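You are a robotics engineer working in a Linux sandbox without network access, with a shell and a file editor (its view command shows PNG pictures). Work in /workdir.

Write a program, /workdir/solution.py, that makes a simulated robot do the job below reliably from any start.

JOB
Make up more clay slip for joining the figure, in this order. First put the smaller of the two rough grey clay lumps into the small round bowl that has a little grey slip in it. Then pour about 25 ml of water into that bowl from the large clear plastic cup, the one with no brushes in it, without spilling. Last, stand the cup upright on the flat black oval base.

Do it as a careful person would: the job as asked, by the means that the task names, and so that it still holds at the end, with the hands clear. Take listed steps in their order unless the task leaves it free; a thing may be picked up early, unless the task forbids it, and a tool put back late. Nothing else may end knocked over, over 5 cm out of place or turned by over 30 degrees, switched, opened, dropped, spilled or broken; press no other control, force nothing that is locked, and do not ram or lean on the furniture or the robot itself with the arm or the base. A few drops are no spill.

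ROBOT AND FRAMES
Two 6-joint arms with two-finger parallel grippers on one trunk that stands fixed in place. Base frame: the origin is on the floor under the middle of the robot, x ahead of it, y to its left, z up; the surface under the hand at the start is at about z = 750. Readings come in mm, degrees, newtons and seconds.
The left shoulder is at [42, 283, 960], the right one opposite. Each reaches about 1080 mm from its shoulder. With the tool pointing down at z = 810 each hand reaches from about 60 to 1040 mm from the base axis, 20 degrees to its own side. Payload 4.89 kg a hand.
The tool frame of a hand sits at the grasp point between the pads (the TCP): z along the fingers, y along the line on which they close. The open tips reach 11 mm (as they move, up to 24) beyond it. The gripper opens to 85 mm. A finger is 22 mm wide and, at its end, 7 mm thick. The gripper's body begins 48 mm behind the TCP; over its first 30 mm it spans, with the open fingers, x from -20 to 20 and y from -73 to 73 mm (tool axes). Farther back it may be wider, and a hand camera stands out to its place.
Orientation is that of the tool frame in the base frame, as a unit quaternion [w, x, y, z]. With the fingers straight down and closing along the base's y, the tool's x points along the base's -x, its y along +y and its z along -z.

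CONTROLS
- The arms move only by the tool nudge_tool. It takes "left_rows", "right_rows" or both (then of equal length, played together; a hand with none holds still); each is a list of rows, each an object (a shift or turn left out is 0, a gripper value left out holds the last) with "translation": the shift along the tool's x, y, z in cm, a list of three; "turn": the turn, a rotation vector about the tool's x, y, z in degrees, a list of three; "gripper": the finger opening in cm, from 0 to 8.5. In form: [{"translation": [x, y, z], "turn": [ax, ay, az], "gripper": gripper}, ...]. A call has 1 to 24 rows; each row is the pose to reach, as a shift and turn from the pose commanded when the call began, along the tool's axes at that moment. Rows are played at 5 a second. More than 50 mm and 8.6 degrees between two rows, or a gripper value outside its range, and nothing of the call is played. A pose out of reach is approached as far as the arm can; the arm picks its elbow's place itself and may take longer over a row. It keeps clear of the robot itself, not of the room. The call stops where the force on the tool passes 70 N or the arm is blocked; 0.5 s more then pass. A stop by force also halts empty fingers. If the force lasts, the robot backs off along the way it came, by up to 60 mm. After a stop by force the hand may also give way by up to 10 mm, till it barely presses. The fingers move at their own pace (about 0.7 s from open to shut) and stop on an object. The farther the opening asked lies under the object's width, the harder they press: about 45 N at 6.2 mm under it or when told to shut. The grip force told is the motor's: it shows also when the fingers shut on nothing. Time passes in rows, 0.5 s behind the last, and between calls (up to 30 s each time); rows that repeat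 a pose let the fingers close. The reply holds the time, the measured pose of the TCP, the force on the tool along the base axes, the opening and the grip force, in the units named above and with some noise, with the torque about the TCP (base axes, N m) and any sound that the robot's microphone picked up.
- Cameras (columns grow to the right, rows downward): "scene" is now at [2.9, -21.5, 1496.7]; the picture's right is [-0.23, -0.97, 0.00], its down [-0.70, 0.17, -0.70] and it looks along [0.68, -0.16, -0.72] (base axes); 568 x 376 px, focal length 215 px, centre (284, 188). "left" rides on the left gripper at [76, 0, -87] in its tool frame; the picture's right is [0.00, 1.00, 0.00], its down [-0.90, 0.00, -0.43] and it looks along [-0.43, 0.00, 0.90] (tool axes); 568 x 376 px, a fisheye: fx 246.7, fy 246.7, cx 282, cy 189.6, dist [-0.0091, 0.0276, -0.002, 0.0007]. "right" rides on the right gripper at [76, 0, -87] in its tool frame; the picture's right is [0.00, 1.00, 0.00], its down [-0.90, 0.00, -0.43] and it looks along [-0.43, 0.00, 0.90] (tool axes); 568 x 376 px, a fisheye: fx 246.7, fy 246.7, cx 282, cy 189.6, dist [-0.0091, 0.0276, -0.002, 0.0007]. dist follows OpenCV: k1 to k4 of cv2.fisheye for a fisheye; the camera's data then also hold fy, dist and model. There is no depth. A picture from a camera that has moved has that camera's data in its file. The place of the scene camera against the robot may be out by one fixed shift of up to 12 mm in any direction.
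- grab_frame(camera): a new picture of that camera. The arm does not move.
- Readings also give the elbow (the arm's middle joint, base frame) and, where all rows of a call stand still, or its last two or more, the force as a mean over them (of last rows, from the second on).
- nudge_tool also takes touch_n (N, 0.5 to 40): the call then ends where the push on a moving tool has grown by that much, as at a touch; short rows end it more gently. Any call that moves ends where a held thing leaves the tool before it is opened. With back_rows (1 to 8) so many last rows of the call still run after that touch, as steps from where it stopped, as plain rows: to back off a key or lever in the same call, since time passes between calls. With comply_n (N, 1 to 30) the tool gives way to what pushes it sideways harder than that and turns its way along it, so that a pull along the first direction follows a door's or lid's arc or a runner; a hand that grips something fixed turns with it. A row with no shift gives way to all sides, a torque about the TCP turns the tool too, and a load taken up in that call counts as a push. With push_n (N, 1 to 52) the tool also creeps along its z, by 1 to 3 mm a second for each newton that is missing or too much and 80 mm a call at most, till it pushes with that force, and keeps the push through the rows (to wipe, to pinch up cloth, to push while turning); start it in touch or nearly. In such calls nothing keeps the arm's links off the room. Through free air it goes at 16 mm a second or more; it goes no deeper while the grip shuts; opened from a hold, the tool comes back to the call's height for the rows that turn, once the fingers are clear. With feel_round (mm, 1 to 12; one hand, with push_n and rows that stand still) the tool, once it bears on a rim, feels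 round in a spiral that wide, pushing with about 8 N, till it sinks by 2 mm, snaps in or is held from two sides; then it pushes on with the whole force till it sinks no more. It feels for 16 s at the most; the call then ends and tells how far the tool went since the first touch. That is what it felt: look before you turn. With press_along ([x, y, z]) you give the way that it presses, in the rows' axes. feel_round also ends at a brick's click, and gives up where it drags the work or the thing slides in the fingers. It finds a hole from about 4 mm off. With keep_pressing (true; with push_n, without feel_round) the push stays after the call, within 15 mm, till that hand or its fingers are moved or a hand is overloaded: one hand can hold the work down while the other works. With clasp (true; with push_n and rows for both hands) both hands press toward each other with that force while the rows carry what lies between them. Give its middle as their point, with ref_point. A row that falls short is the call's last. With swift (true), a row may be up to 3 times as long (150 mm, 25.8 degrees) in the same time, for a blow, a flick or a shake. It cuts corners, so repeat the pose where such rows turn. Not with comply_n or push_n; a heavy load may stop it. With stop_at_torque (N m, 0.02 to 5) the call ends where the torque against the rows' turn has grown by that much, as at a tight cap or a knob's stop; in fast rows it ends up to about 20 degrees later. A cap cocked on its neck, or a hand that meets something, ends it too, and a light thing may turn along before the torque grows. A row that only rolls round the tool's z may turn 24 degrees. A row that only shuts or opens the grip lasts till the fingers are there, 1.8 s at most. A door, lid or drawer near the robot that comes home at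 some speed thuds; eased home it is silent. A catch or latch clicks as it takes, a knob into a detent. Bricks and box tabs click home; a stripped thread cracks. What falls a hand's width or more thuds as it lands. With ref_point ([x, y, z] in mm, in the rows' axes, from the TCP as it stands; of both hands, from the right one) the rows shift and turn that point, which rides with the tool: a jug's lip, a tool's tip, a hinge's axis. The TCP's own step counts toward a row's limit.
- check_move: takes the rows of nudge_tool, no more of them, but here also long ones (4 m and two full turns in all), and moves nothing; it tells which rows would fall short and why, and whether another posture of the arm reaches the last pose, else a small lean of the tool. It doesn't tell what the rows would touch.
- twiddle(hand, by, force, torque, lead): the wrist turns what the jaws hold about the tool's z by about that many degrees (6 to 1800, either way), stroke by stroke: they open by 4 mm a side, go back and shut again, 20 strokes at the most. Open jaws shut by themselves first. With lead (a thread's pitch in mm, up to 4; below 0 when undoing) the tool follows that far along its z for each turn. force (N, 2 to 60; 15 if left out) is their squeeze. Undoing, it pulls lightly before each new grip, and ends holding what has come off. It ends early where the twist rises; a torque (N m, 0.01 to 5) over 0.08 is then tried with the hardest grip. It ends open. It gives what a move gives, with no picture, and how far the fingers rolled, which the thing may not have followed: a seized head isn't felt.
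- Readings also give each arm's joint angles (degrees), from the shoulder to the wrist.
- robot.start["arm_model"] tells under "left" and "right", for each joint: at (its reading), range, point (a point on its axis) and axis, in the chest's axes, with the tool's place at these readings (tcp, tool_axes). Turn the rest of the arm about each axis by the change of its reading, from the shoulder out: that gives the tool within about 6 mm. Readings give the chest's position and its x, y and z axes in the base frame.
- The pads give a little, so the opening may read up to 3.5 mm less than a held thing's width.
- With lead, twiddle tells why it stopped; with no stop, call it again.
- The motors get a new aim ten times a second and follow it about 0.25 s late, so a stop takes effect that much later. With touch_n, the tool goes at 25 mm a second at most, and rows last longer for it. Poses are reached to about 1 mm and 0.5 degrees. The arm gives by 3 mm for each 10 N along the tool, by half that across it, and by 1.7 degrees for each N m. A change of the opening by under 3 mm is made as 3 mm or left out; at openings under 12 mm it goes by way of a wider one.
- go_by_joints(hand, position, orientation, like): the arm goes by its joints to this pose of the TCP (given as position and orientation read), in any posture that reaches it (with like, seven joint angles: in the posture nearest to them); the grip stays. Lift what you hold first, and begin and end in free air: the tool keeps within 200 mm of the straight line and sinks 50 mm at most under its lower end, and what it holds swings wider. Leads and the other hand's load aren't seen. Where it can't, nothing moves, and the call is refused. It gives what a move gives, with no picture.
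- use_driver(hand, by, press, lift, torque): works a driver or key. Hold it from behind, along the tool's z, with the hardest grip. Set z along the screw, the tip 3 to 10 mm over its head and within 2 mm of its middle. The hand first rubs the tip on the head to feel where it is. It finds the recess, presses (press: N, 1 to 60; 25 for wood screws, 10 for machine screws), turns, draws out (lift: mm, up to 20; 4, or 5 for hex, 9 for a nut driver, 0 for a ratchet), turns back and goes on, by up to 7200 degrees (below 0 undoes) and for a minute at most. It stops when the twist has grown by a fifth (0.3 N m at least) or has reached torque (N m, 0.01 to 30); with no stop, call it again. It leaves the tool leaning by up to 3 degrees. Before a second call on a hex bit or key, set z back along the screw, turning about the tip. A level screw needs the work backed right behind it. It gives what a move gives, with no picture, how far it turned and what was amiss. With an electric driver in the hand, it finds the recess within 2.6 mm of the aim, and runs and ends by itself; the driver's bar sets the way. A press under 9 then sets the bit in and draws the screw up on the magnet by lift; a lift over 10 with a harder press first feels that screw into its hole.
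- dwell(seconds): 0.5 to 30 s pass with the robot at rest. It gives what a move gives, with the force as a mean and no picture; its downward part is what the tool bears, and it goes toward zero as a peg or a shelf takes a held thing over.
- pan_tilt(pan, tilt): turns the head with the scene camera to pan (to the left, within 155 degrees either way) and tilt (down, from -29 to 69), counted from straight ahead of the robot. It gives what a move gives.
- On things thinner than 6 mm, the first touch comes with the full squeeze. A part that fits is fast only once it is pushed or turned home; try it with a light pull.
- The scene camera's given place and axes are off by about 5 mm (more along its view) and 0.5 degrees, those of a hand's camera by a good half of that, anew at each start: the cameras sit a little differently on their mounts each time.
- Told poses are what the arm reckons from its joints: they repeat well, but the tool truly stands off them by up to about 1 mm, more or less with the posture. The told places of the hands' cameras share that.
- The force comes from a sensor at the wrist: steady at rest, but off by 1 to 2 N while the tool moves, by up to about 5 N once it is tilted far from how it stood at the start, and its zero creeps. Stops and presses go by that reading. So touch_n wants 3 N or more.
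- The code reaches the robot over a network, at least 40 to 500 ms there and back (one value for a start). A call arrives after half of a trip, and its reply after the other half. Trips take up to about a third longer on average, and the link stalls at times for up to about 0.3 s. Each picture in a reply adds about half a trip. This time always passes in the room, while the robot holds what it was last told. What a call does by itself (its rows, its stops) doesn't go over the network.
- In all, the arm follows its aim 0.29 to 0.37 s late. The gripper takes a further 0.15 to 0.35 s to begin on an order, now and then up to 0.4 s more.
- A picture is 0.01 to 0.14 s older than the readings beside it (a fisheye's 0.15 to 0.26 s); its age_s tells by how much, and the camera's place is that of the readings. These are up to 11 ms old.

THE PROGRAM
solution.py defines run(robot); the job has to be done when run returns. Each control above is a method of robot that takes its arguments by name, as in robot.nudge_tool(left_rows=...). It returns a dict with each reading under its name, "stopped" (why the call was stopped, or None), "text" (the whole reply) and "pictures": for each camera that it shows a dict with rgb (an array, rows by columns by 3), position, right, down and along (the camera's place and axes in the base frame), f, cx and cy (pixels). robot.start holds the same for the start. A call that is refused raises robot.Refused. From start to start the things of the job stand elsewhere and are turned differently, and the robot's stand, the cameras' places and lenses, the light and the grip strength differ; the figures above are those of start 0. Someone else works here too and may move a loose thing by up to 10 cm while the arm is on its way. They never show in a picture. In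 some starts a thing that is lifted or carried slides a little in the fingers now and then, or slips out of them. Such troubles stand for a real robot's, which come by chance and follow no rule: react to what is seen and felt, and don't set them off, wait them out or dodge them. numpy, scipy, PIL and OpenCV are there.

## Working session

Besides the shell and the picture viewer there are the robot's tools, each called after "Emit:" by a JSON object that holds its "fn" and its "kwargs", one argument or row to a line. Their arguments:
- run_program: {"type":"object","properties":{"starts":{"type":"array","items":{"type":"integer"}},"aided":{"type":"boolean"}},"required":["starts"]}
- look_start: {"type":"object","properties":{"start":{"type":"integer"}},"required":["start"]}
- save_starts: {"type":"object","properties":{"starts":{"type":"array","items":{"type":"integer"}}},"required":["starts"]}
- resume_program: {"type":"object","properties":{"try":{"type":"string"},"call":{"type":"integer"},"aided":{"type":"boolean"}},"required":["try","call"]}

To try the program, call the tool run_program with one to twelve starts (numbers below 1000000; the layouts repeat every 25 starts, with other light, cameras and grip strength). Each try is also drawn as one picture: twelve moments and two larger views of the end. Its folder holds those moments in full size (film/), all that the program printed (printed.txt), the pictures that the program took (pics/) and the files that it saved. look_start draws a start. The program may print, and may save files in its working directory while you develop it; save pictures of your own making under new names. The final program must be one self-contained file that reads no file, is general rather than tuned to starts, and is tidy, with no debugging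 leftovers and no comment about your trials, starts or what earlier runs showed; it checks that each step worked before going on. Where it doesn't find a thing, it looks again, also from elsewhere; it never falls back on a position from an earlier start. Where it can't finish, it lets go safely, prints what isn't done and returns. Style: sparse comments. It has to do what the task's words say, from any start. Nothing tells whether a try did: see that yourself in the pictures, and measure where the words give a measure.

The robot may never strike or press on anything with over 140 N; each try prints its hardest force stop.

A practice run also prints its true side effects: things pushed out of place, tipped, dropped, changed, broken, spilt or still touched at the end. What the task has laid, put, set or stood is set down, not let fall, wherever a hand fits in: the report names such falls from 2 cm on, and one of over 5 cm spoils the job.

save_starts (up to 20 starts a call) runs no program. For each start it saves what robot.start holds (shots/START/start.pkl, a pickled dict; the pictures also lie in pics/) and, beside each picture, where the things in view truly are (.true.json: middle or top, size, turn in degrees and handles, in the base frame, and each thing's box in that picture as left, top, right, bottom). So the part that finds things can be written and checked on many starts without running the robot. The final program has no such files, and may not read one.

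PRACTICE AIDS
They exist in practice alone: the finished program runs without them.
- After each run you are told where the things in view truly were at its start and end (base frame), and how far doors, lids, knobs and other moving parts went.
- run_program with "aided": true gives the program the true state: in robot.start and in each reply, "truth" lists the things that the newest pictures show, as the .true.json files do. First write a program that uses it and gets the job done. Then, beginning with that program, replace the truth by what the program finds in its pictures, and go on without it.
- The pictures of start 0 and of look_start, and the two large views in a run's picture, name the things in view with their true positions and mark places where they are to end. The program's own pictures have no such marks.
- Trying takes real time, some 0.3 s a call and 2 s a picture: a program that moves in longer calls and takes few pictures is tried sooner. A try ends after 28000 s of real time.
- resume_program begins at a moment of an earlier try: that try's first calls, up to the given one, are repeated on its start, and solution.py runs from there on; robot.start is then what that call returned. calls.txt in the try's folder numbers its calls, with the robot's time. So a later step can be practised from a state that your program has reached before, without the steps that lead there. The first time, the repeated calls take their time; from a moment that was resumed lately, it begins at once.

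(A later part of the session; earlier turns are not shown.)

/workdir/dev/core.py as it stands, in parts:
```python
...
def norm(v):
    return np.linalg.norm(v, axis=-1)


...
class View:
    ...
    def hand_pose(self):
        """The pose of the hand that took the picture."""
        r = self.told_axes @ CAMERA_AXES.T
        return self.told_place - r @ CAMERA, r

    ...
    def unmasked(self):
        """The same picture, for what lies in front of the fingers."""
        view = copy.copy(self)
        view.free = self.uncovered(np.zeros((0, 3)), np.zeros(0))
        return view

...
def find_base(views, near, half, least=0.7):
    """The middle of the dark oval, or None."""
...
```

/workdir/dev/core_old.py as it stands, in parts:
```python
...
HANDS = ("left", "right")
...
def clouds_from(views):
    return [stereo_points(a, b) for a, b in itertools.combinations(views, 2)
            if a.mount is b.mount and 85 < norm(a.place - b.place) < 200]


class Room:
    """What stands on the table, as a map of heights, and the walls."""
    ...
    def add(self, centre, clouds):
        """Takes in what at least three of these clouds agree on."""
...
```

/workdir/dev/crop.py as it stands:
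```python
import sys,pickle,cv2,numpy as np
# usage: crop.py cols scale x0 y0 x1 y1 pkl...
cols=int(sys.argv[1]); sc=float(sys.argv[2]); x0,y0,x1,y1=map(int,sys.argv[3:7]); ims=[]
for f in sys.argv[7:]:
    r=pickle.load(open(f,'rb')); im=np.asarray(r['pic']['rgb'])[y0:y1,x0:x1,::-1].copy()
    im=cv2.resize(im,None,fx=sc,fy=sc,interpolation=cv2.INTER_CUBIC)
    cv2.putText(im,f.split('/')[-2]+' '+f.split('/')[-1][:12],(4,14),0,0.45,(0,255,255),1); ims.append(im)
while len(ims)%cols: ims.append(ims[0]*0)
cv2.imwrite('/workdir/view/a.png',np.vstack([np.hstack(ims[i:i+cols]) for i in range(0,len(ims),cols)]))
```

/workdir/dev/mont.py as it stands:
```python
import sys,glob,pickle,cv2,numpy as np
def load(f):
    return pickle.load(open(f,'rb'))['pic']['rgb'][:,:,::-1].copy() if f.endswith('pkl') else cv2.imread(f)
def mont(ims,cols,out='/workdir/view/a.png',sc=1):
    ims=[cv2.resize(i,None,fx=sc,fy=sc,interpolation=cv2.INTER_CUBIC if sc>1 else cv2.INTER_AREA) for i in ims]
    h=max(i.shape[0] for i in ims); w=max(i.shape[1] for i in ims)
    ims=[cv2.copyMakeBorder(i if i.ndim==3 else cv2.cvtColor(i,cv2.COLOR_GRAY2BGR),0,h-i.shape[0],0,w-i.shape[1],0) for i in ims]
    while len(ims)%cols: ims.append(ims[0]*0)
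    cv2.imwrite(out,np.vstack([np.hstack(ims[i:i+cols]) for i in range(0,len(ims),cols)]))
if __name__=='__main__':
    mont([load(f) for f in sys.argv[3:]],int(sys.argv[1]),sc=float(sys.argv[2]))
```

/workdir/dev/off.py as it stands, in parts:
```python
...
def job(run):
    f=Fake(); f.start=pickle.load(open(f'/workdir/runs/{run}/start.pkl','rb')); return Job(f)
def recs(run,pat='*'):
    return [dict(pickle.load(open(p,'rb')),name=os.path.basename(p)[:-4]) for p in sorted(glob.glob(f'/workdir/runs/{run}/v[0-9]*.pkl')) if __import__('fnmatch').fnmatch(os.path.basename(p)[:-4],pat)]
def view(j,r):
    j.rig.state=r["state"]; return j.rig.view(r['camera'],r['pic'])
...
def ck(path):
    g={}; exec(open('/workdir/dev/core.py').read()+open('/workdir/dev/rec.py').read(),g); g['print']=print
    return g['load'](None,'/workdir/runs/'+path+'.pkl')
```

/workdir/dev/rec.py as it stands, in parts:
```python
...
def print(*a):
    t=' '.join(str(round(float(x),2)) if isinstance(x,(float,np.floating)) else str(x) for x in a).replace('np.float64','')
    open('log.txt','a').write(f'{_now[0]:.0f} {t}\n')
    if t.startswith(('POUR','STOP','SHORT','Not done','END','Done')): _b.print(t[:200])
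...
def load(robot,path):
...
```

Emit:
{"fn": "run_program", "kwargs": {
  "starts": [13,15,16,17,18,19,21,22,23,24]
}}

```text
start 13: the program ran to its end; ended at 249 s after 125 calls; force stops 0; side effects: none; picture: runs/044_start13/film.png
truly, at the start (base frame, mm): small clay lump middle [682.0, 22.0, 820.0]; slip bowl middle [643.0, 226.0, 770.0], turned -90.0 degrees; clear water cup middle [830.0, -198.0, 804.0], turned -142.0 degrees; black oval base middle [479.0, -17.0, 754.0], turned 81.0 degrees; spray button middle [685.0, -191.0, 876.0], slid to -0.0 (shut 0.0, open 6.0); small spray bottle middle [685.0, -191.0, 807.0], turned -90.0 degrees; clay-crusted tub middle [650.0, 376.0, 812.0], turned -50.0 degrees; cream plastic smoother middle [622.0, 290.0, 751.0], turned -6.0 degrees; pink smoothing stick middle [669.0, -105.0, 752.0], turned -149.0 degrees; blue paint tube middle [698.0, 272.0, 761.0], turned -36.0 degrees; big clay lump middle [752.0, 107.0, 821.0]; pink-tipped stick middle [716.0, 213.0, 754.0], turned -31.0 degrees; grey wooden stick middle [725.0, 222.0, 754.0], turned -26.0 degrees; blue ball tool middle [696.0, 329.0, 756.0], turned 176.0 degrees; blue hook tool middle [741.0, -106.0, 754.0], turned -127.0 degrees; turntable plate middle [736.0, 65.0, 804.0], turned to -0.0 degrees (shut 0.0, open 360.0)
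truly, at the end (base frame, mm): small clay lump middle [645.0, 227.0, 764.0]; slip bowl middle [643.0, 226.0, 770.0], turned -90.0 degrees; clear water cup middle [479.0, -17.0, 813.0], turned -40.0 degrees; black oval base middle [479.0, -17.0, 754.0], turned 81.0 degrees; spray button middle [685.0, -191.0, 876.0], slid to -0.0 (shut 0.0, open 6.0); turntable plate middle [736.0, 65.0, 804.0], turned to -0.0 degrees (shut 0.0, open 360.0); big clay lump middle [752.0, 107.0, 821.0]; pink smoothing stick middle [669.0, -105.0, 752.0], turned -149.0 degrees; small spray bottle middle [685.0, -191.0, 807.0], turned -90.0 degrees; blue hook tool middle [741.0, -106.0, 754.0], turned -127.0 degrees; pink-tipped stick middle [716.0, 213.0, 754.0], turned -31.0 degrees; grey wooden stick middle [725.0, 222.0, 754.0], turned -26.0 degrees; cream plastic smoother middle [622.0, 290.0, 751.0], turned -6.0 degrees; blue paint tube middle [698.0, 272.0, 761.0], turned -36.0 degrees; paint-stained tissue middle [688.0, -278.0, 751.0], its own corners [[588.0, -287.0, 750.0], [623.0, -355.0, 751.0], [788.0, -270.0, 751.0], [754.0, -202.0, 751.0]], 100% lying open; grey tissue middle [702.0, -293.0, 750.0], its own corners [[593.0, -323.0, 750.0], [647.0, -392.0, 750.0], [811.0, -263.0, 750.0], [756.0, -194.0, 750.0]], 100% lying open
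truly, parts that move: spray button slides from 0 (shut) to 6 (open) mm: -0 at the start, -0 to -0 on the way, -0 at the end; turntable plate turns from 0 (shut) to 360 (open) degrees: -0 at the start, -0 to 0.3 on the way, -0 at the end
Done: the lump and 26 ml of water are in the bowl, the cup is on the base.

start 15: the program ran to its end; ended at 244 s after 124 calls; force stops 0; side effects: none; picture: runs/044_start15/film.png
truly, at the start (base frame, mm): small clay lump middle [682.0, 72.0, 820.0]; slip bowl middle [643.0, 277.0, 770.0], turned -90.0 degrees; clear water cup middle [830.0, -148.0, 804.0], turned -142.0 degrees; black oval base middle [441.0, -166.0, 754.0], turned 77.0 degrees; clay-crusted tub middle [650.0, 426.0, 812.0], turned -50.0 degrees; spray button middle [685.0, -141.0, 876.0], slid to -0.0 (shut 0.0, open 6.0); lid middle [707.0, 414.0, 764.0], turned -16.0 degrees; lid middle [771.0, 553.0, 831.0], turned -90.0 degrees; yellow paint pot middle [712.0, 436.0, 764.0], turned -16.0 degrees; lid middle [826.0, 477.0, 835.0], turned -50.0 degrees; blue ball tool middle [696.0, 379.0, 756.0], turned 176.0 degrees; cream plastic smoother middle [622.0, 340.0, 751.0], turned -6.0 degrees; blue paint tube middle [698.0, 322.0, 761.0], turned -36.0 degrees; white glue bottle middle [771.0, 553.0, 794.0], turned -90.0 degrees; gesso jar middle [825.0, 477.0, 796.0], turned -50.0 degrees; lid middle [795.0, 354.0, 764.0], turned -150.0 degrees
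truly, at the end (base frame, mm): small clay lump middle [642.0, 277.0, 764.0]; slip bowl middle [643.0, 277.0, 770.0], turned -90.0 degrees; clear water cup middle [441.0, -166.0, 813.0], turned -68.0 degrees; black oval base middle [441.0, -166.0, 754.0], turned 77.0 degrees; spray button middle [685.0, -141.0, 876.0], slid to -0.0 (shut 0.0, open 6.0); small spray bottle middle [685.0, -141.0, 807.0], turned -90.0 degrees; pink smoothing stick middle [669.0, -54.0, 752.0], turned -149.0 degrees; paint-stained tissue middle [688.0, -228.0, 751.0], its own corners [[588.0, -237.0, 750.0], [623.0, -305.0, 751.0], [789.0, -219.0, 751.0], [754.0, -152.0, 751.0]], 100% lying open; clay rabbit charm middle [699.0, -328.0, 809.0], turned -118.0 degrees; small split ring middle [663.0, -358.0, 799.0], turned -90.0 degrees; grey tissue middle [702.0, -243.0, 750.0], its own corners [[593.0, -272.0, 750.0], [647.0, -342.0, 750.0], [811.0, -213.0, 750.0], [756.0, -144.0, 750.0]], 100% lying open; clay cat charm middle [740.0, -354.0, 809.0], turned -85.0 degrees; clay bear charm middle [792.0, -355.0, 808.0], turned -77.0 degrees; white drying plate middle [744.0, -407.0, 802.0], turned -90.0 degrees; turntable plate middle [736.0, 115.0, 804.0], turned to 0.1 degrees (shut 0.0, open 360.0); paint-stained foam tray middle [722.0, -462.0, 821.0], turned -94.0 degrees
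truly, parts that move: spray button slides from 0 (shut) to 6 (open) mm: -0 at the start, -0 to -0 on the way, -0 at the end; turntable plate turns from 0 (shut) to 360 (open) degrees: -0 at the start, -0 to 0.1 on the way, 0.1 at the end
Done: the lump and 24 ml of water are in the bowl, the cup is on the base.

start 16: the program ran to its end; ended at 263 s after 130 calls; force stops 0; side effects: none; picture: runs/044_start16/film.png
truly, at the start (base frame, mm): small clay lump middle [682.0, 72.0, 820.0]; slip bowl middle [643.0, 276.0, 770.0], turned -90.0 degrees; clear water cup middle [830.0, -148.0, 804.0], turned -142.0 degrees; black oval base middle [535.0, -87.0, 754.0], turned 166.0 degrees; clay-crusted tub middle [650.0, 426.0, 812.0], turned -50.0 degrees; spray button middle [685.0, -141.0, 876.0], slid to -0.0 (shut 0.0, open 6.0); lid middle [826.0, 477.0, 835.0], turned -50.0 degrees; blue paint tube middle [698.0, 322.0, 761.0], turned -36.0 degrees; lid middle [708.0, 414.0, 764.0], turned -16.0 degrees; blue ball tool middle [696.0, 379.0, 756.0], turned 176.0 degrees; yellow paint pot middle [712.0, 436.0, 764.0], turned -16.0 degrees; cream plastic smoother middle [622.0, 340.0, 751.0], turned -6.0 degrees; lid middle [795.0, 354.0, 764.0], turned -150.0 degrees; big clay lump middle [752.0, 157.0, 821.0]; grey wooden stick middle [725.0, 272.0, 754.0], turned -26.0 degrees; pink-tipped stick middle [716.0, 263.0, 754.0], turned -31.0 degrees
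truly, at the end (base frame, mm): small clay lump middle [644.0, 277.0, 764.0]; slip bowl middle [643.0, 277.0, 770.0], turned -90.0 degrees; clear water cup middle [536.0, -85.0, 813.0], turned -67.0 degrees; black oval base middle [535.0, -87.0, 754.0], turned 166.0 degrees; spray button middle [685.0, -141.0, 876.0], slid to -0.0 (shut 0.0, open 6.0); small spray bottle middle [685.0, -141.0, 807.0], turned -90.0 degrees; pink smoothing stick middle [669.0, -55.0, 752.0], turned -149.0 degrees; blue hook tool middle [741.0, -56.0, 754.0], turned -127.0 degrees; paint-stained tissue middle [688.0, -228.0, 751.0], its own corners [[588.0, -237.0, 750.0], [623.0, -305.0, 751.0], [788.0, -220.0, 751.0], [754.0, -152.0, 751.0]], 100% lying open; turntable plate middle [736.0, 115.0, 804.0], turned to 0.4 degrees (shut 0.0, open 360.0); grey tissue middle [702.0, -243.0, 750.0], its own corners [[593.0, -273.0, 750.0], [647.0, -342.0, 750.0], [811.0, -213.0, 750.0], [756.0, -144.0, 750.0]], 100% lying open; big clay lump middle [752.0, 157.0, 821.0]; clay rabbit charm middle [699.0, -328.0, 809.0], turned -118.0 degrees; small split ring middle [663.0, -358.0, 799.0], turned -90.0 degrees; lid middle [905.0, -122.0, 822.0], turned -162.0 degrees; clay cat charm middle [740.0, -354.0, 809.0], turned -85.0 degrees
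truly, parts that move: spray button slides from 0 (shut) to 6 (open) mm: -0 at the start, -0 to -0 on the way, -0 at the end; turntable plate turns from 0 (shut) to 360 (open) degrees: -0 at the start, -0 to 0.5 on the way, 0.4 at the end
Done: the lump and 28 ml of water are in the bowl, the cup is on the base.

start 17: the program ran to its end; ended at 231 s after 116 calls; force stops 0; side effects: none; picture: runs/044_start17/film.png
truly, at the start (base frame, mm): small clay lump middle [632.0, 22.0, 820.0]; slip bowl middle [593.0, 227.0, 770.0], turned -90.0 degrees; clear water cup middle [780.0, -198.0, 804.0], turned -142.0 degrees; black oval base middle [479.0, -289.0, 754.0], turned -94.0 degrees; spray button middle [635.0, -191.0, 876.0], slid to -0.0 (shut 0.0, open 6.0); small spray bottle middle [635.0, -191.0, 807.0], turned -90.0 degrees; clay-crusted tub middle [600.0, 376.0, 812.0], turned -50.0 degrees; big clay lump middle [702.0, 107.0, 821.0]; cream plastic smoother middle [572.0, 290.0, 751.0], turned -6.0 degrees; blue paint tube middle [648.0, 272.0, 761.0], turned -36.0 degrees; turntable plate middle [686.0, 65.0, 804.0], turned to -0.0 degrees (shut 0.0, open 360.0); pink-tipped stick middle [666.0, 213.0, 754.0], turned -31.0 degrees; grey wooden stick middle [675.0, 222.0, 754.0], turned -26.0 degrees; blue ball tool middle [646.0, 329.0, 756.0], turned 176.0 degrees; pink smoothing stick middle [619.0, -104.0, 752.0], turned -149.0 degrees; lid middle [657.0, 364.0, 764.0], turned -16.0 degrees
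truly, at the end (base frame, mm): small clay lump middle [595.0, 227.0, 765.0]; slip bowl middle [593.0, 227.0, 770.0], turned -90.0 degrees; clear water cup middle [479.0, -288.0, 813.0], turned -83.0 degrees; black oval base middle [479.0, -289.0, 754.0], turned -94.0 degrees; clay rabbit charm middle [649.0, -378.0, 809.0], turned -118.0 degrees; small split ring middle [613.0, -408.0, 799.0], turned -90.0 degrees; small spray bottle middle [635.0, -191.0, 807.0], turned -90.0 degrees; clay cat charm middle [690.0, -404.0, 809.0], turned -85.0 degrees; paint-stained tissue middle [638.0, -278.0, 751.0], its own corners [[538.0, -287.0, 750.0], [573.0, -355.0, 751.0], [739.0, -269.0, 751.0], [704.0, -202.0, 751.0]], 100% lying open; grey tissue middle [652.0, -293.0, 750.0], its own corners [[543.0, -322.0, 750.0], [597.0, -392.0, 750.0], [761.0, -263.0, 750.0], [706.0, -194.0, 750.0]], 100% lying open; clay bear charm middle [742.0, -405.0, 808.0], turned -77.0 degrees; white drying plate middle [694.0, -457.0, 802.0], turned -90.0 degrees; paint-stained foam tray middle [672.0, -512.0, 821.0], turned -94.0 degrees; grey plastic dish middle [694.0, -457.0, 780.0], turned -90.0 degrees; blue plastic dish middle [694.0, -457.0, 772.0], turned -90.0 degrees; pink smoothing stick middle [619.0, -104.0, 752.0], turned -149.0 degrees
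truly, parts that move: spray button slides from 0 (shut) to 6 (open) mm: -0 at the start, -0 to -0 on the way, -0 at the end; turntable plate turns from 0 (shut) to 360 (open) degrees: -0 at the start, -0 to 0.3 on the way, -0 at the end
Done: the lump and 24 ml of water are in the bowl, the cup is on the base.

start 18: the program ran to its end; ended at 300 s after 144 calls; force stops 0; side effects: none; picture: runs/044_start18/film.png
truly, at the start (base frame, mm): small clay lump middle [682.0, 22.0, 820.0]; slip bowl middle [643.0, 226.0, 770.0], turned -90.0 degrees; clear water cup middle [830.0, -198.0, 804.0], turned -142.0 degrees; black oval base middle [532.0, -123.0, 754.0], turned -143.0 degrees; spray button middle [685.0, -191.0, 876.0], slid to -0.0 (shut 0.0, open 6.0); clay-crusted tub middle [650.0, 376.0, 812.0], turned -50.0 degrees; clay rabbit charm middle [699.0, -378.0, 809.0], turned -118.0 degrees; small spray bottle middle [685.0, -191.0, 807.0], turned -90.0 degrees; small split ring middle [663.0, -408.0, 799.0], turned -90.0 degrees; clay cat charm middle [740.0, -404.0, 809.0], turned -85.0 degrees; paint-stained tissue middle [688.0, -278.0, 751.0], its own corners [[588.0, -287.0, 750.0], [623.0, -355.0, 751.0], [788.0, -270.0, 751.0], [754.0, -202.0, 751.0]], 100% lying open; clay bear charm middle [792.0, -405.0, 808.0], turned -77.0 degrees; grey tissue middle [702.0, -293.0, 750.0], its own corners [[593.0, -323.0, 750.0], [647.0, -392.0, 750.0], [811.0, -263.0, 750.0], [756.0, -194.0, 750.0]], 100% lying open; cream plastic smoother middle [622.0, 290.0, 751.0], turned -6.0 degrees; lid middle [708.0, 364.0, 764.0], turned -16.0 degrees; white drying plate middle [744.0, -457.0, 802.0], turned -90.0 degrees
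truly, at the end (base frame, mm): small clay lump middle [641.0, 225.0, 764.0]; slip bowl middle [643.0, 226.0, 770.0], turned -90.0 degrees; clear water cup middle [532.0, -123.0, 813.0], turned -52.0 degrees; black oval base middle [532.0, -123.0, 754.0], turned -143.0 degrees; spray button middle [685.0, -191.0, 876.0], slid to -0.0 (shut 0.0, open 6.0); small spray bottle middle [685.0, -191.0, 807.0], turned -90.0 degrees; pink smoothing stick middle [669.0, -105.0, 752.0], turned -149.0 degrees; blue hook tool middle [741.0, -106.0, 754.0], turned -127.0 degrees; turntable plate middle [736.0, 65.0, 804.0], turned to -0.0 degrees (shut 0.0, open 360.0); paint-stained tissue middle [688.0, -278.0, 751.0], its own corners [[588.0, -287.0, 750.0], [623.0, -355.0, 751.0], [788.0, -270.0, 751.0], [754.0, -202.0, 751.0]], 100% lying open; big clay lump middle [752.0, 107.0, 821.0]; grey tissue middle [702.0, -293.0, 750.0], its own corners [[593.0, -323.0, 750.0], [647.0, -392.0, 750.0], [811.0, -263.0, 750.0], [756.0, -194.0, 750.0]], 100% lying open; clay rabbit charm middle [699.0, -378.0, 809.0], turned -118.0 degrees; lid middle [905.0, -172.0, 822.0], turned -162.0 degrees; small split ring middle [663.0, -408.0, 799.0], turned -90.0 degrees; clay cat charm middle [740.0, -404.0, 809.0], turned -85.0 degrees
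truly, parts that move: spray button slides from 0 (shut) to 6 (open) mm: -0 at the start, -0 to -0 on the way, -0 at the end; turntable plate turns from 0 (shut) to 360 (open) degrees: -0 at the start, -0 to -0 on the way, -0 at the end
Done: the lump and 26 ml of water are in the bowl, the cup is on the base.

start 19: the program ran to its end; ended at 226 s after 124 calls; force stops 0; side effects: none; picture: runs/044_start19/film.png
truly, at the start (base frame, mm): small clay lump middle [632.0, 72.0, 820.0]; slip bowl middle [593.0, 276.0, 770.0], turned -90.0 degrees; clear water cup middle [780.0, -148.0, 804.0], turned -142.0 degrees; black oval base middle [402.0, -63.0, 754.0], turned -141.0 degrees; spray button middle [635.0, -141.0, 876.0], slid to -0.0 (shut 0.0, open 6.0); clay-crusted tub middle [600.0, 426.0, 812.0], turned -50.0 degrees; lid middle [776.0, 477.0, 835.0], turned -50.0 degrees; lid middle [721.0, 553.0, 831.0], turned -90.0 degrees; small spray bottle middle [635.0, -141.0, 807.0], turned -90.0 degrees; lid middle [658.0, 414.0, 764.0], turned -16.0 degrees; yellow paint pot middle [662.0, 436.0, 764.0], turned -16.0 degrees; blue ball tool middle [646.0, 379.0, 756.0], turned 176.0 degrees; white glue bottle middle [721.0, 553.0, 794.0], turned -90.0 degrees; gesso jar middle [775.0, 477.0, 796.0], turned -50.0 degrees; blue paint tube middle [648.0, 322.0, 761.0], turned -36.0 degrees; cream plastic smoother middle [572.0, 340.0, 751.0], turned -6.0 degrees
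truly, at the end (base frame, mm): small clay lump middle [593.0, 276.0, 764.0]; slip bowl middle [593.0, 277.0, 770.0], turned -90.0 degrees; clear water cup middle [401.0, -63.0, 813.0], turned -33.0 degrees; black oval base middle [402.0, -63.0, 754.0], turned -141.0 degrees; spray button middle [635.0, -141.0, 876.0], slid to -0.0 (shut 0.0, open 6.0); small spray bottle middle [635.0, -141.0, 807.0], turned -90.0 degrees; pink smoothing stick middle [619.0, -55.0, 752.0], turned -149.0 degrees; turntable plate middle [686.0, 115.0, 804.0], turned to -0.2 degrees (shut 0.0, open 360.0); blue hook tool middle [691.0, -56.0, 754.0], turned -127.0 degrees; big clay lump middle [702.0, 157.0, 821.0]; paint-stained tissue middle [638.0, -228.0, 751.0], its own corners [[538.0, -237.0, 750.0], [573.0, -305.0, 751.0], [738.0, -220.0, 751.0], [704.0, -152.0, 751.0]], 100% lying open; grey tissue middle [652.0, -243.0, 750.0], its own corners [[543.0, -273.0, 750.0], [597.0, -342.0, 750.0], [761.0, -213.0, 750.0], [706.0, -144.0, 750.0]], 100% lying open; clay rabbit charm middle [649.0, -328.0, 809.0], turned -118.0 degrees; small split ring middle [613.0, -358.0, 799.0], turned -90.0 degrees; clay cat charm middle [690.0, -354.0, 809.0], turned -85.0 degrees; lid middle [855.0, -122.0, 822.0], turned -162.0 degrees
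truly, parts that move: spray button slides from 0 (shut) to 6 (open) mm: -0 at the start, -0 to -0 on the way, -0 at the end; turntable plate turns from 0 (shut) to 360 (open) degrees: -0 at the start, -0.2 to -0 on the way, -0.2 at the end
Done: the lump and 26 ml of water are in the bowl, the cup is on the base.

start 21: the program ran to its end; ended at 277 s after 135 calls; force stops 0; side effects: none; picture: runs/044_start21/film.png
truly, at the start (base frame, mm): small clay lump middle [682.0, 72.0, 820.0]; slip bowl middle [643.0, 276.0, 770.0], turned -90.0 degrees; clear water cup middle [830.0, -148.0, 804.0], turned -142.0 degrees; black oval base middle [499.0, 73.0, 754.0], turned -95.0 degrees; spray button middle [685.0, -141.0, 876.0], slid to -0.0 (shut 0.0, open 6.0); clay-crusted tub middle [650.0, 426.0, 812.0], turned -50.0 degrees; small spray bottle middle [685.0, -141.0, 807.0], turned -90.0 degrees; cream plastic smoother middle [622.0, 340.0, 751.0], turned -6.0 degrees; pink smoothing stick middle [669.0, -55.0, 752.0], turned -149.0 degrees; blue paint tube middle [698.0, 322.0, 761.0], turned -36.0 degrees; blue ball tool middle [696.0, 379.0, 756.0], turned 176.0 degrees; lid middle [708.0, 414.0, 764.0], turned -16.0 degrees; pink-tipped stick middle [716.0, 263.0, 754.0], turned -31.0 degrees; paint-stained tissue middle [688.0, -228.0, 751.0], its own corners [[588.0, -237.0, 750.0], [623.0, -305.0, 751.0], [788.0, -220.0, 751.0], [754.0, -152.0, 751.0]], 100% lying open; grey wooden stick middle [725.0, 272.0, 754.0], turned -26.0 degrees; big clay lump middle [752.0, 157.0, 821.0]
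truly, at the end (base frame, mm): small clay lump middle [642.0, 277.0, 764.0]; slip bowl middle [643.0, 276.0, 770.0], turned -90.0 degrees; clear water cup middle [499.0, 74.0, 813.0], turned -39.0 degrees; black oval base middle [499.0, 73.0, 754.0], turned -95.0 degrees; spray button middle [685.0, -141.0, 876.0], slid to -0.0 (shut 0.0, open 6.0); pink smoothing stick middle [669.0, -55.0, 752.0], turned -149.0 degrees; small spray bottle middle [685.0, -141.0, 807.0], turned -90.0 degrees; turntable plate middle [736.0, 115.0, 804.0], turned to 0.2 degrees (shut 0.0, open 360.0); big clay lump middle [752.0, 157.0, 821.0]; blue hook tool middle [741.0, -56.0, 754.0], turned -127.0 degrees; paint-stained tissue middle [688.0, -228.0, 751.0], its own corners [[588.0, -237.0, 750.0], [623.0, -305.0, 751.0], [788.0, -220.0, 751.0], [754.0, -152.0, 751.0]], 100% lying open; grey tissue middle [702.0, -243.0, 750.0], its own corners [[593.0, -273.0, 750.0], [647.0, -342.0, 750.0], [811.0, -213.0, 750.0], [756.0, -144.0, 750.0]], 100% lying open; clay rabbit charm middle [699.0, -328.0, 809.0], turned -118.0 degrees; cream plastic smoother middle [622.0, 340.0, 751.0], turned -6.0 degrees; blue paint tube middle [698.0, 322.0, 761.0], turned -36.0 degrees; lid middle [905.0, -122.0, 822.0], turned -162.0 degrees
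truly, parts that move: spray button slides from 0 (shut) to 6 (open) mm: -0 at the start, -0 to -0 on the way, -0 at the end; turntable plate turns from 0 (shut) to 360 (open) degrees: -0 at the start, -0 to 0.6 on the way, 0.2 at the end
Done: the lump and 25 ml of water are in the bowl, the cup is on the base.

start 22: the program ran to its end; ended at 263 s after 127 calls; force stops 0; side effects: none; picture: runs/044_start22/film.png
truly, at the start (base frame, mm): small clay lump middle [682.0, 22.0, 820.0]; slip bowl middle [643.0, 226.0, 770.0], turned -90.0 degrees; clear water cup middle [830.0, -198.0, 804.0], turned -142.0 degrees; black oval base middle [422.0, -274.0, 754.0], turned -168.0 degrees; spray button middle [685.0, -191.0, 876.0], slid to -0.0 (shut 0.0, open 6.0); clay rabbit charm middle [699.0, -378.0, 809.0], turned -118.0 degrees; clay-crusted tub middle [650.0, 376.0, 812.0], turned -50.0 degrees; small split ring middle [663.0, -408.0, 799.0], turned -90.0 degrees; clay cat charm middle [740.0, -404.0, 809.0], turned -85.0 degrees; blue paint tube middle [698.0, 272.0, 761.0], turned -36.0 degrees; small spray bottle middle [685.0, -191.0, 807.0], turned -90.0 degrees; cream plastic smoother middle [622.0, 290.0, 751.0], turned -6.0 degrees; big clay lump middle [752.0, 107.0, 821.0]; lid middle [708.0, 364.0, 764.0], turned -16.0 degrees; blue ball tool middle [696.0, 329.0, 756.0], turned 176.0 degrees; clay bear charm middle [792.0, -405.0, 808.0], turned -77.0 degrees
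truly, at the end (base frame, mm): small clay lump middle [644.0, 227.0, 765.0]; slip bowl middle [643.0, 227.0, 770.0], turned -90.0 degrees; clear water cup middle [422.0, -274.0, 813.0], turned -77.0 degrees; black oval base middle [422.0, -274.0, 754.0], turned -168.0 degrees; spray button middle [685.0, -191.0, 876.0], slid to -0.0 (shut 0.0, open 6.0); small split ring middle [663.0, -408.0, 799.0], turned -90.0 degrees; small spray bottle middle [685.0, -191.0, 807.0], turned -90.0 degrees; clay rabbit charm middle [699.0, -378.0, 809.0], turned -118.0 degrees; paint-stained tissue middle [688.0, -278.0, 751.0], its own corners [[588.0, -287.0, 750.0], [623.0, -355.0, 751.0], [788.0, -270.0, 751.0], [754.0, -202.0, 751.0]], 100% lying open; grey tissue middle [702.0, -293.0, 750.0], its own corners [[593.0, -323.0, 750.0], [647.0, -392.0, 750.0], [811.0, -263.0, 750.0], [756.0, -194.0, 750.0]], 100% lying open; clay cat charm middle [740.0, -404.0, 809.0], turned -85.0 degrees; pink smoothing stick middle [669.0, -105.0, 752.0], turned -149.0 degrees; white drying plate middle [744.0, -457.0, 802.0], turned -90.0 degrees; paint-stained foam tray middle [722.0, -512.0, 821.0], turned -94.0 degrees; clay bear charm middle [792.0, -405.0, 808.0], turned -77.0 degrees; grey plastic dish middle [744.0, -457.0, 780.0], turned -90.0 degrees
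truly, parts that move: spray button slides from 0 (shut) to 6 (open) mm: -0 at the start, -0 to -0 on the way, -0 at the end; turntable plate turns from 0 (shut) to 360 (open) degrees: -0 at the start, -0.1 to 0.1 on the way, -0.1 at the end
Done: the lump and 26 ml of water are in the bowl, the cup is on the base.

start 23: the program did not end by itself; ended at 169 s after 78 calls; force stops 0; side effects: water cup is still touched; picture: runs/044_start23/film.png
truly, at the start (base frame, mm): small clay lump middle [732.0, 22.0, 820.0]; slip bowl middle [693.0, 226.0, 770.0], turned -90.0 degrees; clear water cup middle [880.0, -198.0, 804.0], turned -142.0 degrees; black oval base middle [460.0, 13.0, 754.0], turned 61.0 degrees; spray button middle [735.0, -191.0, 876.0], slid to -0.0 (shut 0.0, open 6.0); small spray bottle middle [735.0, -191.0, 807.0], turned -90.0 degrees; clay-crusted tub middle [700.0, 376.0, 812.0], turned -50.0 degrees; pink smoothing stick middle [719.0, -105.0, 752.0], turned -149.0 degrees; clay rabbit charm middle [749.0, -378.0, 809.0], turned -118.0 degrees; cream plastic smoother middle [672.0, 290.0, 751.0], turned -6.0 degrees; paint-stained tissue middle [738.0, -278.0, 751.0], its own corners [[638.0, -287.0, 750.0], [673.0, -355.0, 751.0], [838.0, -270.0, 751.0], [804.0, -202.0, 751.0]], 100% lying open; grey tissue middle [752.0, -293.0, 750.0], its own corners [[643.0, -323.0, 750.0], [697.0, -392.0, 750.0], [861.0, -263.0, 750.0], [806.0, -194.0, 750.0]], 100% lying open; lid middle [758.0, 364.0, 764.0], turned -16.0 degrees; small split ring middle [713.0, -408.0, 799.0], turned -90.0 degrees; yellow paint pot middle [762.0, 386.0, 764.0], turned -16.0 degrees; blue hook tool middle [791.0, -106.0, 754.0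], turned -127.0 degrees
truly, at the end (base frame, mm): small clay lump middle [695.0, 228.0, 764.0]; slip bowl middle [693.0, 226.0, 770.0], turned -90.0 degrees; clear water cup middle [569.0, 150.0, 934.0], turned -17.0 degrees; black oval base middle [460.0, 13.0, 754.0], turned 61.0 degrees; cream plastic smoother middle [672.0, 290.0, 751.0], turned -6.0 degrees; big clay lump middle [802.0, 107.0, 821.0]; clay-crusted tub middle [700.0, 376.0, 812.0], turned -50.0 degrees; blue paint tube middle [748.0, 272.0, 761.0], turned -36.0 degrees; pink-tipped stick middle [766.0, 213.0, 754.0], turned -31.0 degrees; turntable plate middle [786.0, 65.0, 804.0], turned to -0.1 degrees (shut 0.0, open 360.0); grey wooden stick middle [775.0, 222.0, 754.0], turned -26.0 degrees; blue ball tool middle [746.0, 329.0, 756.0], turned 176.0 degrees; lid middle [758.0, 364.0, 764.0], turned -16.0 degrees; yellow paint pot middle [762.0, 386.0, 764.0], turned -16.0 degrees; lid middle [845.0, 304.0, 764.0], turned -150.0 degrees; pink paint pot middle [855.0, 287.0, 764.0], turned -150.0 degrees
truly, parts that move: spray button slides from 0 (shut) to 6 (open) mm: -0 at the start, -0 to -0 on the way, -0 at the end; turntable plate turns from 0 (shut) to 360 (open) degrees: -0 at the start, -0.1 to 0.5 on the way, -0.1 at the end

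start 24: the program ran to its end; ended at 307 s after 145 calls; force stops 0; side effects: none; picture: runs/044_start24/film.png
truly, at the start (base frame, mm): small clay lump middle [632.0, 22.0, 820.0]; slip bowl middle [593.0, 227.0, 770.0], turned -90.0 degrees; clear water cup middle [780.0, -198.0, 804.0], turned -142.0 degrees; black oval base middle [374.0, 103.0, 754.0], turned 102.0 degrees; spray button middle [635.0, -191.0, 876.0], slid to -0.0 (shut 0.0, open 6.0); clay-crusted tub middle [600.0, 376.0, 812.0], turned -50.0 degrees; cream plastic smoother middle [572.0, 290.0, 751.0], turned -6.0 degrees; lid middle [657.0, 364.0, 764.0], turned -16.0 degrees; small spray bottle middle [635.0, -191.0, 807.0], turned -90.0 degrees; yellow paint pot middle [662.0, 386.0, 764.0], turned -16.0 degrees; blue ball tool middle [646.0, 329.0, 756.0], turned 176.0 degrees; blue paint tube middle [648.0, 272.0, 761.0], turned -36.0 degrees; lid middle [776.0, 427.0, 835.0], turned -50.0 degrees; lid middle [721.0, 503.0, 831.0], turned -90.0 degrees; pink-tipped stick middle [666.0, 213.0, 754.0], turned -31.0 degrees; grey wooden stick middle [675.0, 222.0, 754.0], turned -26.0 degrees
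truly, at the end (base frame, mm): small clay lump middle [590.0, 227.0, 764.0]; slip bowl middle [593.0, 227.0, 770.0], turned -90.0 degrees; clear water cup middle [374.0, 104.0, 813.0], turned -26.0 degrees; black oval base middle [374.0, 103.0, 754.0], turned 102.0 degrees; spray button middle [635.0, -191.0, 876.0], slid to -0.0 (shut 0.0, open 6.0); turntable plate middle [686.0, 65.0, 804.0], turned to 0.4 degrees (shut 0.0, open 360.0); pink smoothing stick middle [619.0, -104.0, 752.0], turned -149.0 degrees; small spray bottle middle [635.0, -191.0, 807.0], turned -90.0 degrees; cream plastic smoother middle [572.0, 290.0, 751.0], turned -6.0 degrees; blue hook tool middle [691.0, -106.0, 754.0], turned -127.0 degrees; clay rabbit charm middle [649.0, -378.0, 809.0], turned -118.0 degrees; grey wooden stick middle [675.0, 222.0, 754.0], turned -26.0 degrees; blue paint tube middle [648.0, 272.0, 761.0], turned -36.0 degrees; clay-crusted tub middle [600.0, 376.0, 812.0], turned -50.0 degrees
truly, parts that move: spray button slides from 0 (shut) to 6 (open) mm: -0 at the start, -0 to -0 on the way, -0 at the end; turntable plate turns from 0 (shut) to 360 (open) degrees: -0 at the start, -0 to 0.4 on the way, 0.4 at the end
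Done: the lump and 25 ml of water are in the bowl, the cup is on the base.
```

```bash
cd /workdir; cd runs/044_start23; tail -12 log.txt | cut -c1-170; cat printed.txt | tail; tail -5 calls.txt | cut -c1-200; ls -la --time-style=full-iso | tail -12; ls -ld --time-style=full-iso ../044*/film.png; free -m; dmesg 2>/dev/null | tail -5
```

```text
119 in bowl [692.88 226.72 790.  ] 0.07
119 checkpoint b 53
131 grasp 12.5 right 15 [-87. -37.]
140 reach 3 False [-0.01  0.39  0.22] 0.95 [93.16  0.65]
144 reach 2 False [-0.03 -0.05  0.24] 0.89 [94.75  0.63]
148 reach 0 False [ 0.18 -0.04  0.55] 0.85 [95.54  0.42]
151 pinch 5.6 33.2
154   watch 1 0.77 [-0.1 40.4 -3.8] [0.1 7.7] 0.4 5.6 33.2
158   watch 1 0.71 [ 0.2 40.3 -4.4] [0.1 7.7] 0.4 5.6 33.1
158 checkpoint c 75
169   watch 1 0.78 [-0.1 40.2 -4.4] [-0.1  7.8] 0.4 5.6 32.9
169 past slip bowl [692.88 226.72 790.  ] [692.83 225.41 790.  ]
74 157.6 s nudge_tool
75 158.0 s grab_frame
76 163.3 s nudge_tool
77 168.7 s nudge_tool
78 169.0 s grab_frame
-rw-r--r--  1 agent agent  643302 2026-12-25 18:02:27.921410325 +0000 v019_l_lump_in_bowl-put_lump_in_bowl.pkl
-rw-r--r--  1 agent agent  643314 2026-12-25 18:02:35.798427426 +0000 v020_r_snap-look_round.pkl
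-rw-r--r--  1 agent agent  643305 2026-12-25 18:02:42.780417330 +0000 v021_r_snap-look_round.pkl
-rw-r--r--  1 agent agent  643316 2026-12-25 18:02:47.847755668 +0000 v022_r_snap-look_round.pkl
-rw-r--r--  1 agent agent  643309 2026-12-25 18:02:52.909504026 +0000 v023_r_snap-look_round.pkl
-rw-r--r--  1 agent agent  643309 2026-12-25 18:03:10.119116450 +0000 v024_r_reach_cup-take_cup.pkl
-rw-r--r--  1 agent agent  643309 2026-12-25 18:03:18.028634699 +0000 v025_r_reach_cup-take_cup.pkl
-rw-r--r--  1 agent agent  643313 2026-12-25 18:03:24.838269213 +0000 v026_r_reach_cup-take_cup.pkl
-rw-r--r--  1 agent agent  643480 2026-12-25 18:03:32.167653116 +0000 v027_r_lift_cup-take_cup.pkl
-rw-r--r--  1 agent agent  643311 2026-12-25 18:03:38.925464063 +0000 v028_r_watch_cup-lift_cup.pkl
-rw-r--r--  1 agent agent  643309 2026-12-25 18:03:50.171453623 +0000 v029_r_watch_cup-lift_cup.pkl
-rw-r--r--  1 agent agent  643322 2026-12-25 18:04:18.123172087 +0000 v030_r_watch_cup-look_past_cup.pkl
-rw-r--r-- 1 agent agent 1907237 1970-01-01 00:00:00.000000000 +0000 ../044_start13/film.png
-rw-r--r-- 1 agent agent 1927454 1970-01-01 00:00:00.000000000 +0000 ../044_start15/film.png
-rw-r--r-- 1 agent agent 1867908 1970-01-01 00:00:00.000000000 +0000 ../044_start16/film.png
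-rw-r--r-- 1 agent agent 1954900 1970-01-01 00:00:00.000000000 +0000 ../044_start17/film.png
-rw-r--r-- 1 agent agent 1864541 1970-01-01 00:00:00.000000000 +0000 ../044_start18/film.png
-rw-r--r-- 1 agent agent 1837310 1970-01-01 00:00:00.000000000 +0000 ../044_start19/film.png
-rw-r--r-- 1 agent agent 1805731 1970-01-01 00:00:00.000000000 +0000 ../044_start21/film.png
-rw-r--r-- 1 agent agent 1883510 1970-01-01 00:00:00.000000000 +0000 ../044_start22/film.png
-rw-r--r-- 1 agent agent 1944465 1970-01-01 00:00:00.000000000 +0000 ../044_start23/film.png
-rw-r--r-- 1 agent agent 1850833 1970-01-01 00:00:00.000000000 +0000 ../044_start24/film.png
               total        used        free      shared  buff/cache   available
Mem:            3984         354        3573          13         281        3630
Swap:              0           0           0
```

```bash
cd /workdir/dev && cat > t34.py <<'EOF'
from off import *
import core_old
run=sys.argv[1]; j=job(run); c=pickle.load(open(f'/workdir/runs/{run}/ck_a.pkl','rb'))
for h in HANDS: j.rig.mounts[h][:]=c['mounts'][h]
V=[view(j,r) for r in recs(run,'*snap-survey*')][2:]
H=[]
for m in (core_old,sys.modules['core']):
    room=m.Room(); room.add(c['scout']['plate'],m.clouds_from(V)); H.append(room.heights)
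d=H[1]-H[0]; print((np.abs(d)>10).sum(),(d>10).sum(),(H[0]>760).sum(), (np.abs(H[0]-c['room']['heights'])>10).sum())
EOF
python3 t34.py 044_start23
```

```text
20 11 8821 3677
```

```bash
cd /workdir && cat > dev/t35.py <<'EOF'
from off import *
import re
for d in sorted(sum((glob.glob(f'/workdir/runs/{a}*') for a in sys.argv[1:]),[])):
    try: a,c=(pickle.load(open(f'{d}/ck_{x}.pkl','rb'))['job'] for x in 'ac')
    except Exception: print(d,'no ck'); continue
    log=open(d+'/log.txt').read()
    g=lambda p:re.findall(p,log)
    ch=[float(x) for x in g(r'watch.*\] (\S+) \S+ \S+\n')]
    print(d[14:],'cupmv',round(norm(a['cup']-c['cup']),1),'match',g(r'match (.*)'),'grips',g(r'carried \S+ (.*)'),'pinch',g(r'pinch (.*)'),'slide',max(ch),'pour',g(r'full (\S+)')[:1],g(r'poured (\S+)')[1:],'lift',g(r'pour plan.*, (\d+, \d+)'),'down',g(r'down (\w+)'))
EOF
cd dev; python3 t35.py 043 044 | tr -d "'"
```

```text
043_start10 cupmv 0.8 match [0.79 0 -2] grips [38.3 3.2] pinch [6.1 39.6] slide 1.8 pour [102.9] [22.8, 26.8] lift [90, 12] down [True]
043_start12 cupmv 0.6 match [0.78 1 -1] grips [35.2 2.0] pinch [6.5 40.9] slide 4.3 pour [99.8] [19.7, 26.8] lift [90, 12] down [True]
043_start27 cupmv 0.5 match [0.74 3 -2] grips [38.7 3.0] pinch [6.5 25.5] slide 4.9 pour [99.9] [17.0, 27.2] lift [90, 12] down [True]
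043_start31 cupmv 0.3 match [0.76 1 -1] grips [40.5 2.8] pinch [6.5 28.3] slide 3.9 pour [111.4] [17.6, 24.7] lift [90, 12] down [True]
043_start8 cupmv 1.2 match [0.77 2 -2] grips [39.6 2.8] pinch [6.4 28.9] slide 3.6 pour [119.5] [20.8, 26.9] lift [90, 12] down [True]
043_start9 cupmv 0.5 match [0.77 2 -1] grips [40.8 2.1] pinch [5.4 29.6] slide 1.1 pour [84.5] [12.4, 18.4, 24.5] lift [90, 12] down [True]
044_start13 cupmv 0.7 match [0.75 1 -1] grips [36.0 3.7] pinch [6.0 30.2] slide 1.1 pour [87.0] [20.1, 25.8] lift [90, 12] down [True]
044_start15 cupmv 0.3 match [0.76 3 -2] grips [40.5 2.8] pinch [6.5 26.2] slide 1.1 pour [101.8] [17.5, 24.1] lift [90, 12] down [True]
044_start16 cupmv 0.5 match [0.76 3 -2] grips [40.0 3.0] pinch [6.4 25.9] slide 6.1 pour [101.2] [20.7, 27.9] lift [90, 12] down [True]
044_start17 cupmv 1.0 match [0.76 3 -2] grips [36.0 3.4] pinch [6.0 26.0] slide 1.8 pour [90.3] [23.8] lift [90, 12] down [True]
044_start18 cupmv 0.8 match [0.87 1 -2] grips [40.3 2.7] pinch [6.1 33.5] slide 2.2 pour [93.9] [11.8, 17.2, 22.5, 26.0] lift [90, 12] down [True]
044_start19 cupmv 0.6 match [0.87 1 -1] grips [40.5 2.3] pinch [6.5 23.6] slide 4.1 pour [116.0] [18.0, 26.3] lift [90, 12] down [True]
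044_start21 cupmv 0.4 match [0.77 2 -2] grips [38.7 3.5] pinch [6.4 44.3] slide 1.7 pour [83.5] [15.5, 22.6, 25.2] lift [90, 12] down [True]
044_start22 cupmv 0.9 match [0.78 2 -1] grips [35.6 1.6] pinch [5.9 41.7] slide 1.3 pour [106.8] [19.2, 26.0] lift [90, 12] down [True]
044_start23 cupmv 0.4 match [0.94 1 0] grips [38.4 2.9] pinch [5.6 33.2] slide 0.4 pour [] [] lift [] down []
044_start24 cupmv 0.4 match [0.76 2 -1] grips [40.9 1.9] pinch [5.9 19.8] slide 1.1 pour [93.7] [13.2, 18.0, 22.4, 25.1] lift [90, 12] down [True]
```

```bash
cd /workdir && python3 dev/crop.py 4 0.75 60 0 568 376 $(ls runs/044_start{13,15,16,17,18,19,21,22}/*watch_cup-set_cup_down.pkl) && cat > dev/t36.py <<'EOF'
from off import *
for d in sorted(sum((glob.glob(f'/workdir/runs/{a}*') for a in sys.argv[1:]),[])):
    run=d[14:]
    R=recs(run,'*watch_cup-set_cup_down')
    if not R: continue
    j=ck(run+'/ck_d'); v=view(j,R[0]); 
    p,r=v.hand_pose(); foot=p+r@j.hold[0]
    out=[]
    for w in (v,v.unmasked()):
        for least in (0.7,0.5,0.35):
            b=find_base([w],j.base,40,least); out.append(None if b is None else round(float(norm(b-j.base)),1))
    print(run,out)
EOF
cd dev; python3 t36.py 043 044
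```

```text
043_start10 [0.6, 0.6, 0.6, 0.7, 0.7, 0.7]
043_start12 [0.2, 0.2, 0.2, None, 0.1, 0.1]
043_start27 [1.3, 1.3, 1.3, None, 1.2, 1.2]
043_start31 [1.3, 1.3, 1.3, 1.1, 1.1, 1.1]
043_start8 [1.6, 1.6, 1.6, None, 1.5, 1.5]
043_start9 [1.7, 1.7, 1.7, None, 1.7, 1.7]
044_start13 [0.4, 0.4, 0.4, None, 0.6, 0.6]
044_start15 [0.4, 0.4, 0.4, None, 0.2, 0.2]
044_start16 [1.0, 1.0, 1.0, None, 0.8, 0.8]
044_start17 [None, None, None, None, None, None]
044_start18 [0.3, 0.3, 0.3, None, None, None]
044_start19 [0.5, 0.5, 0.5, None, 0.5, 0.5]
044_start21 [0.2, 0.2, 0.2, None, 0.3, 0.3]
044_start22 [0.7, 0.7, 0.7, None, 0.7, 0.7]
044_start24 [1.2, 1.2, 1.2, 1.1, 1.1, 1.1]
```

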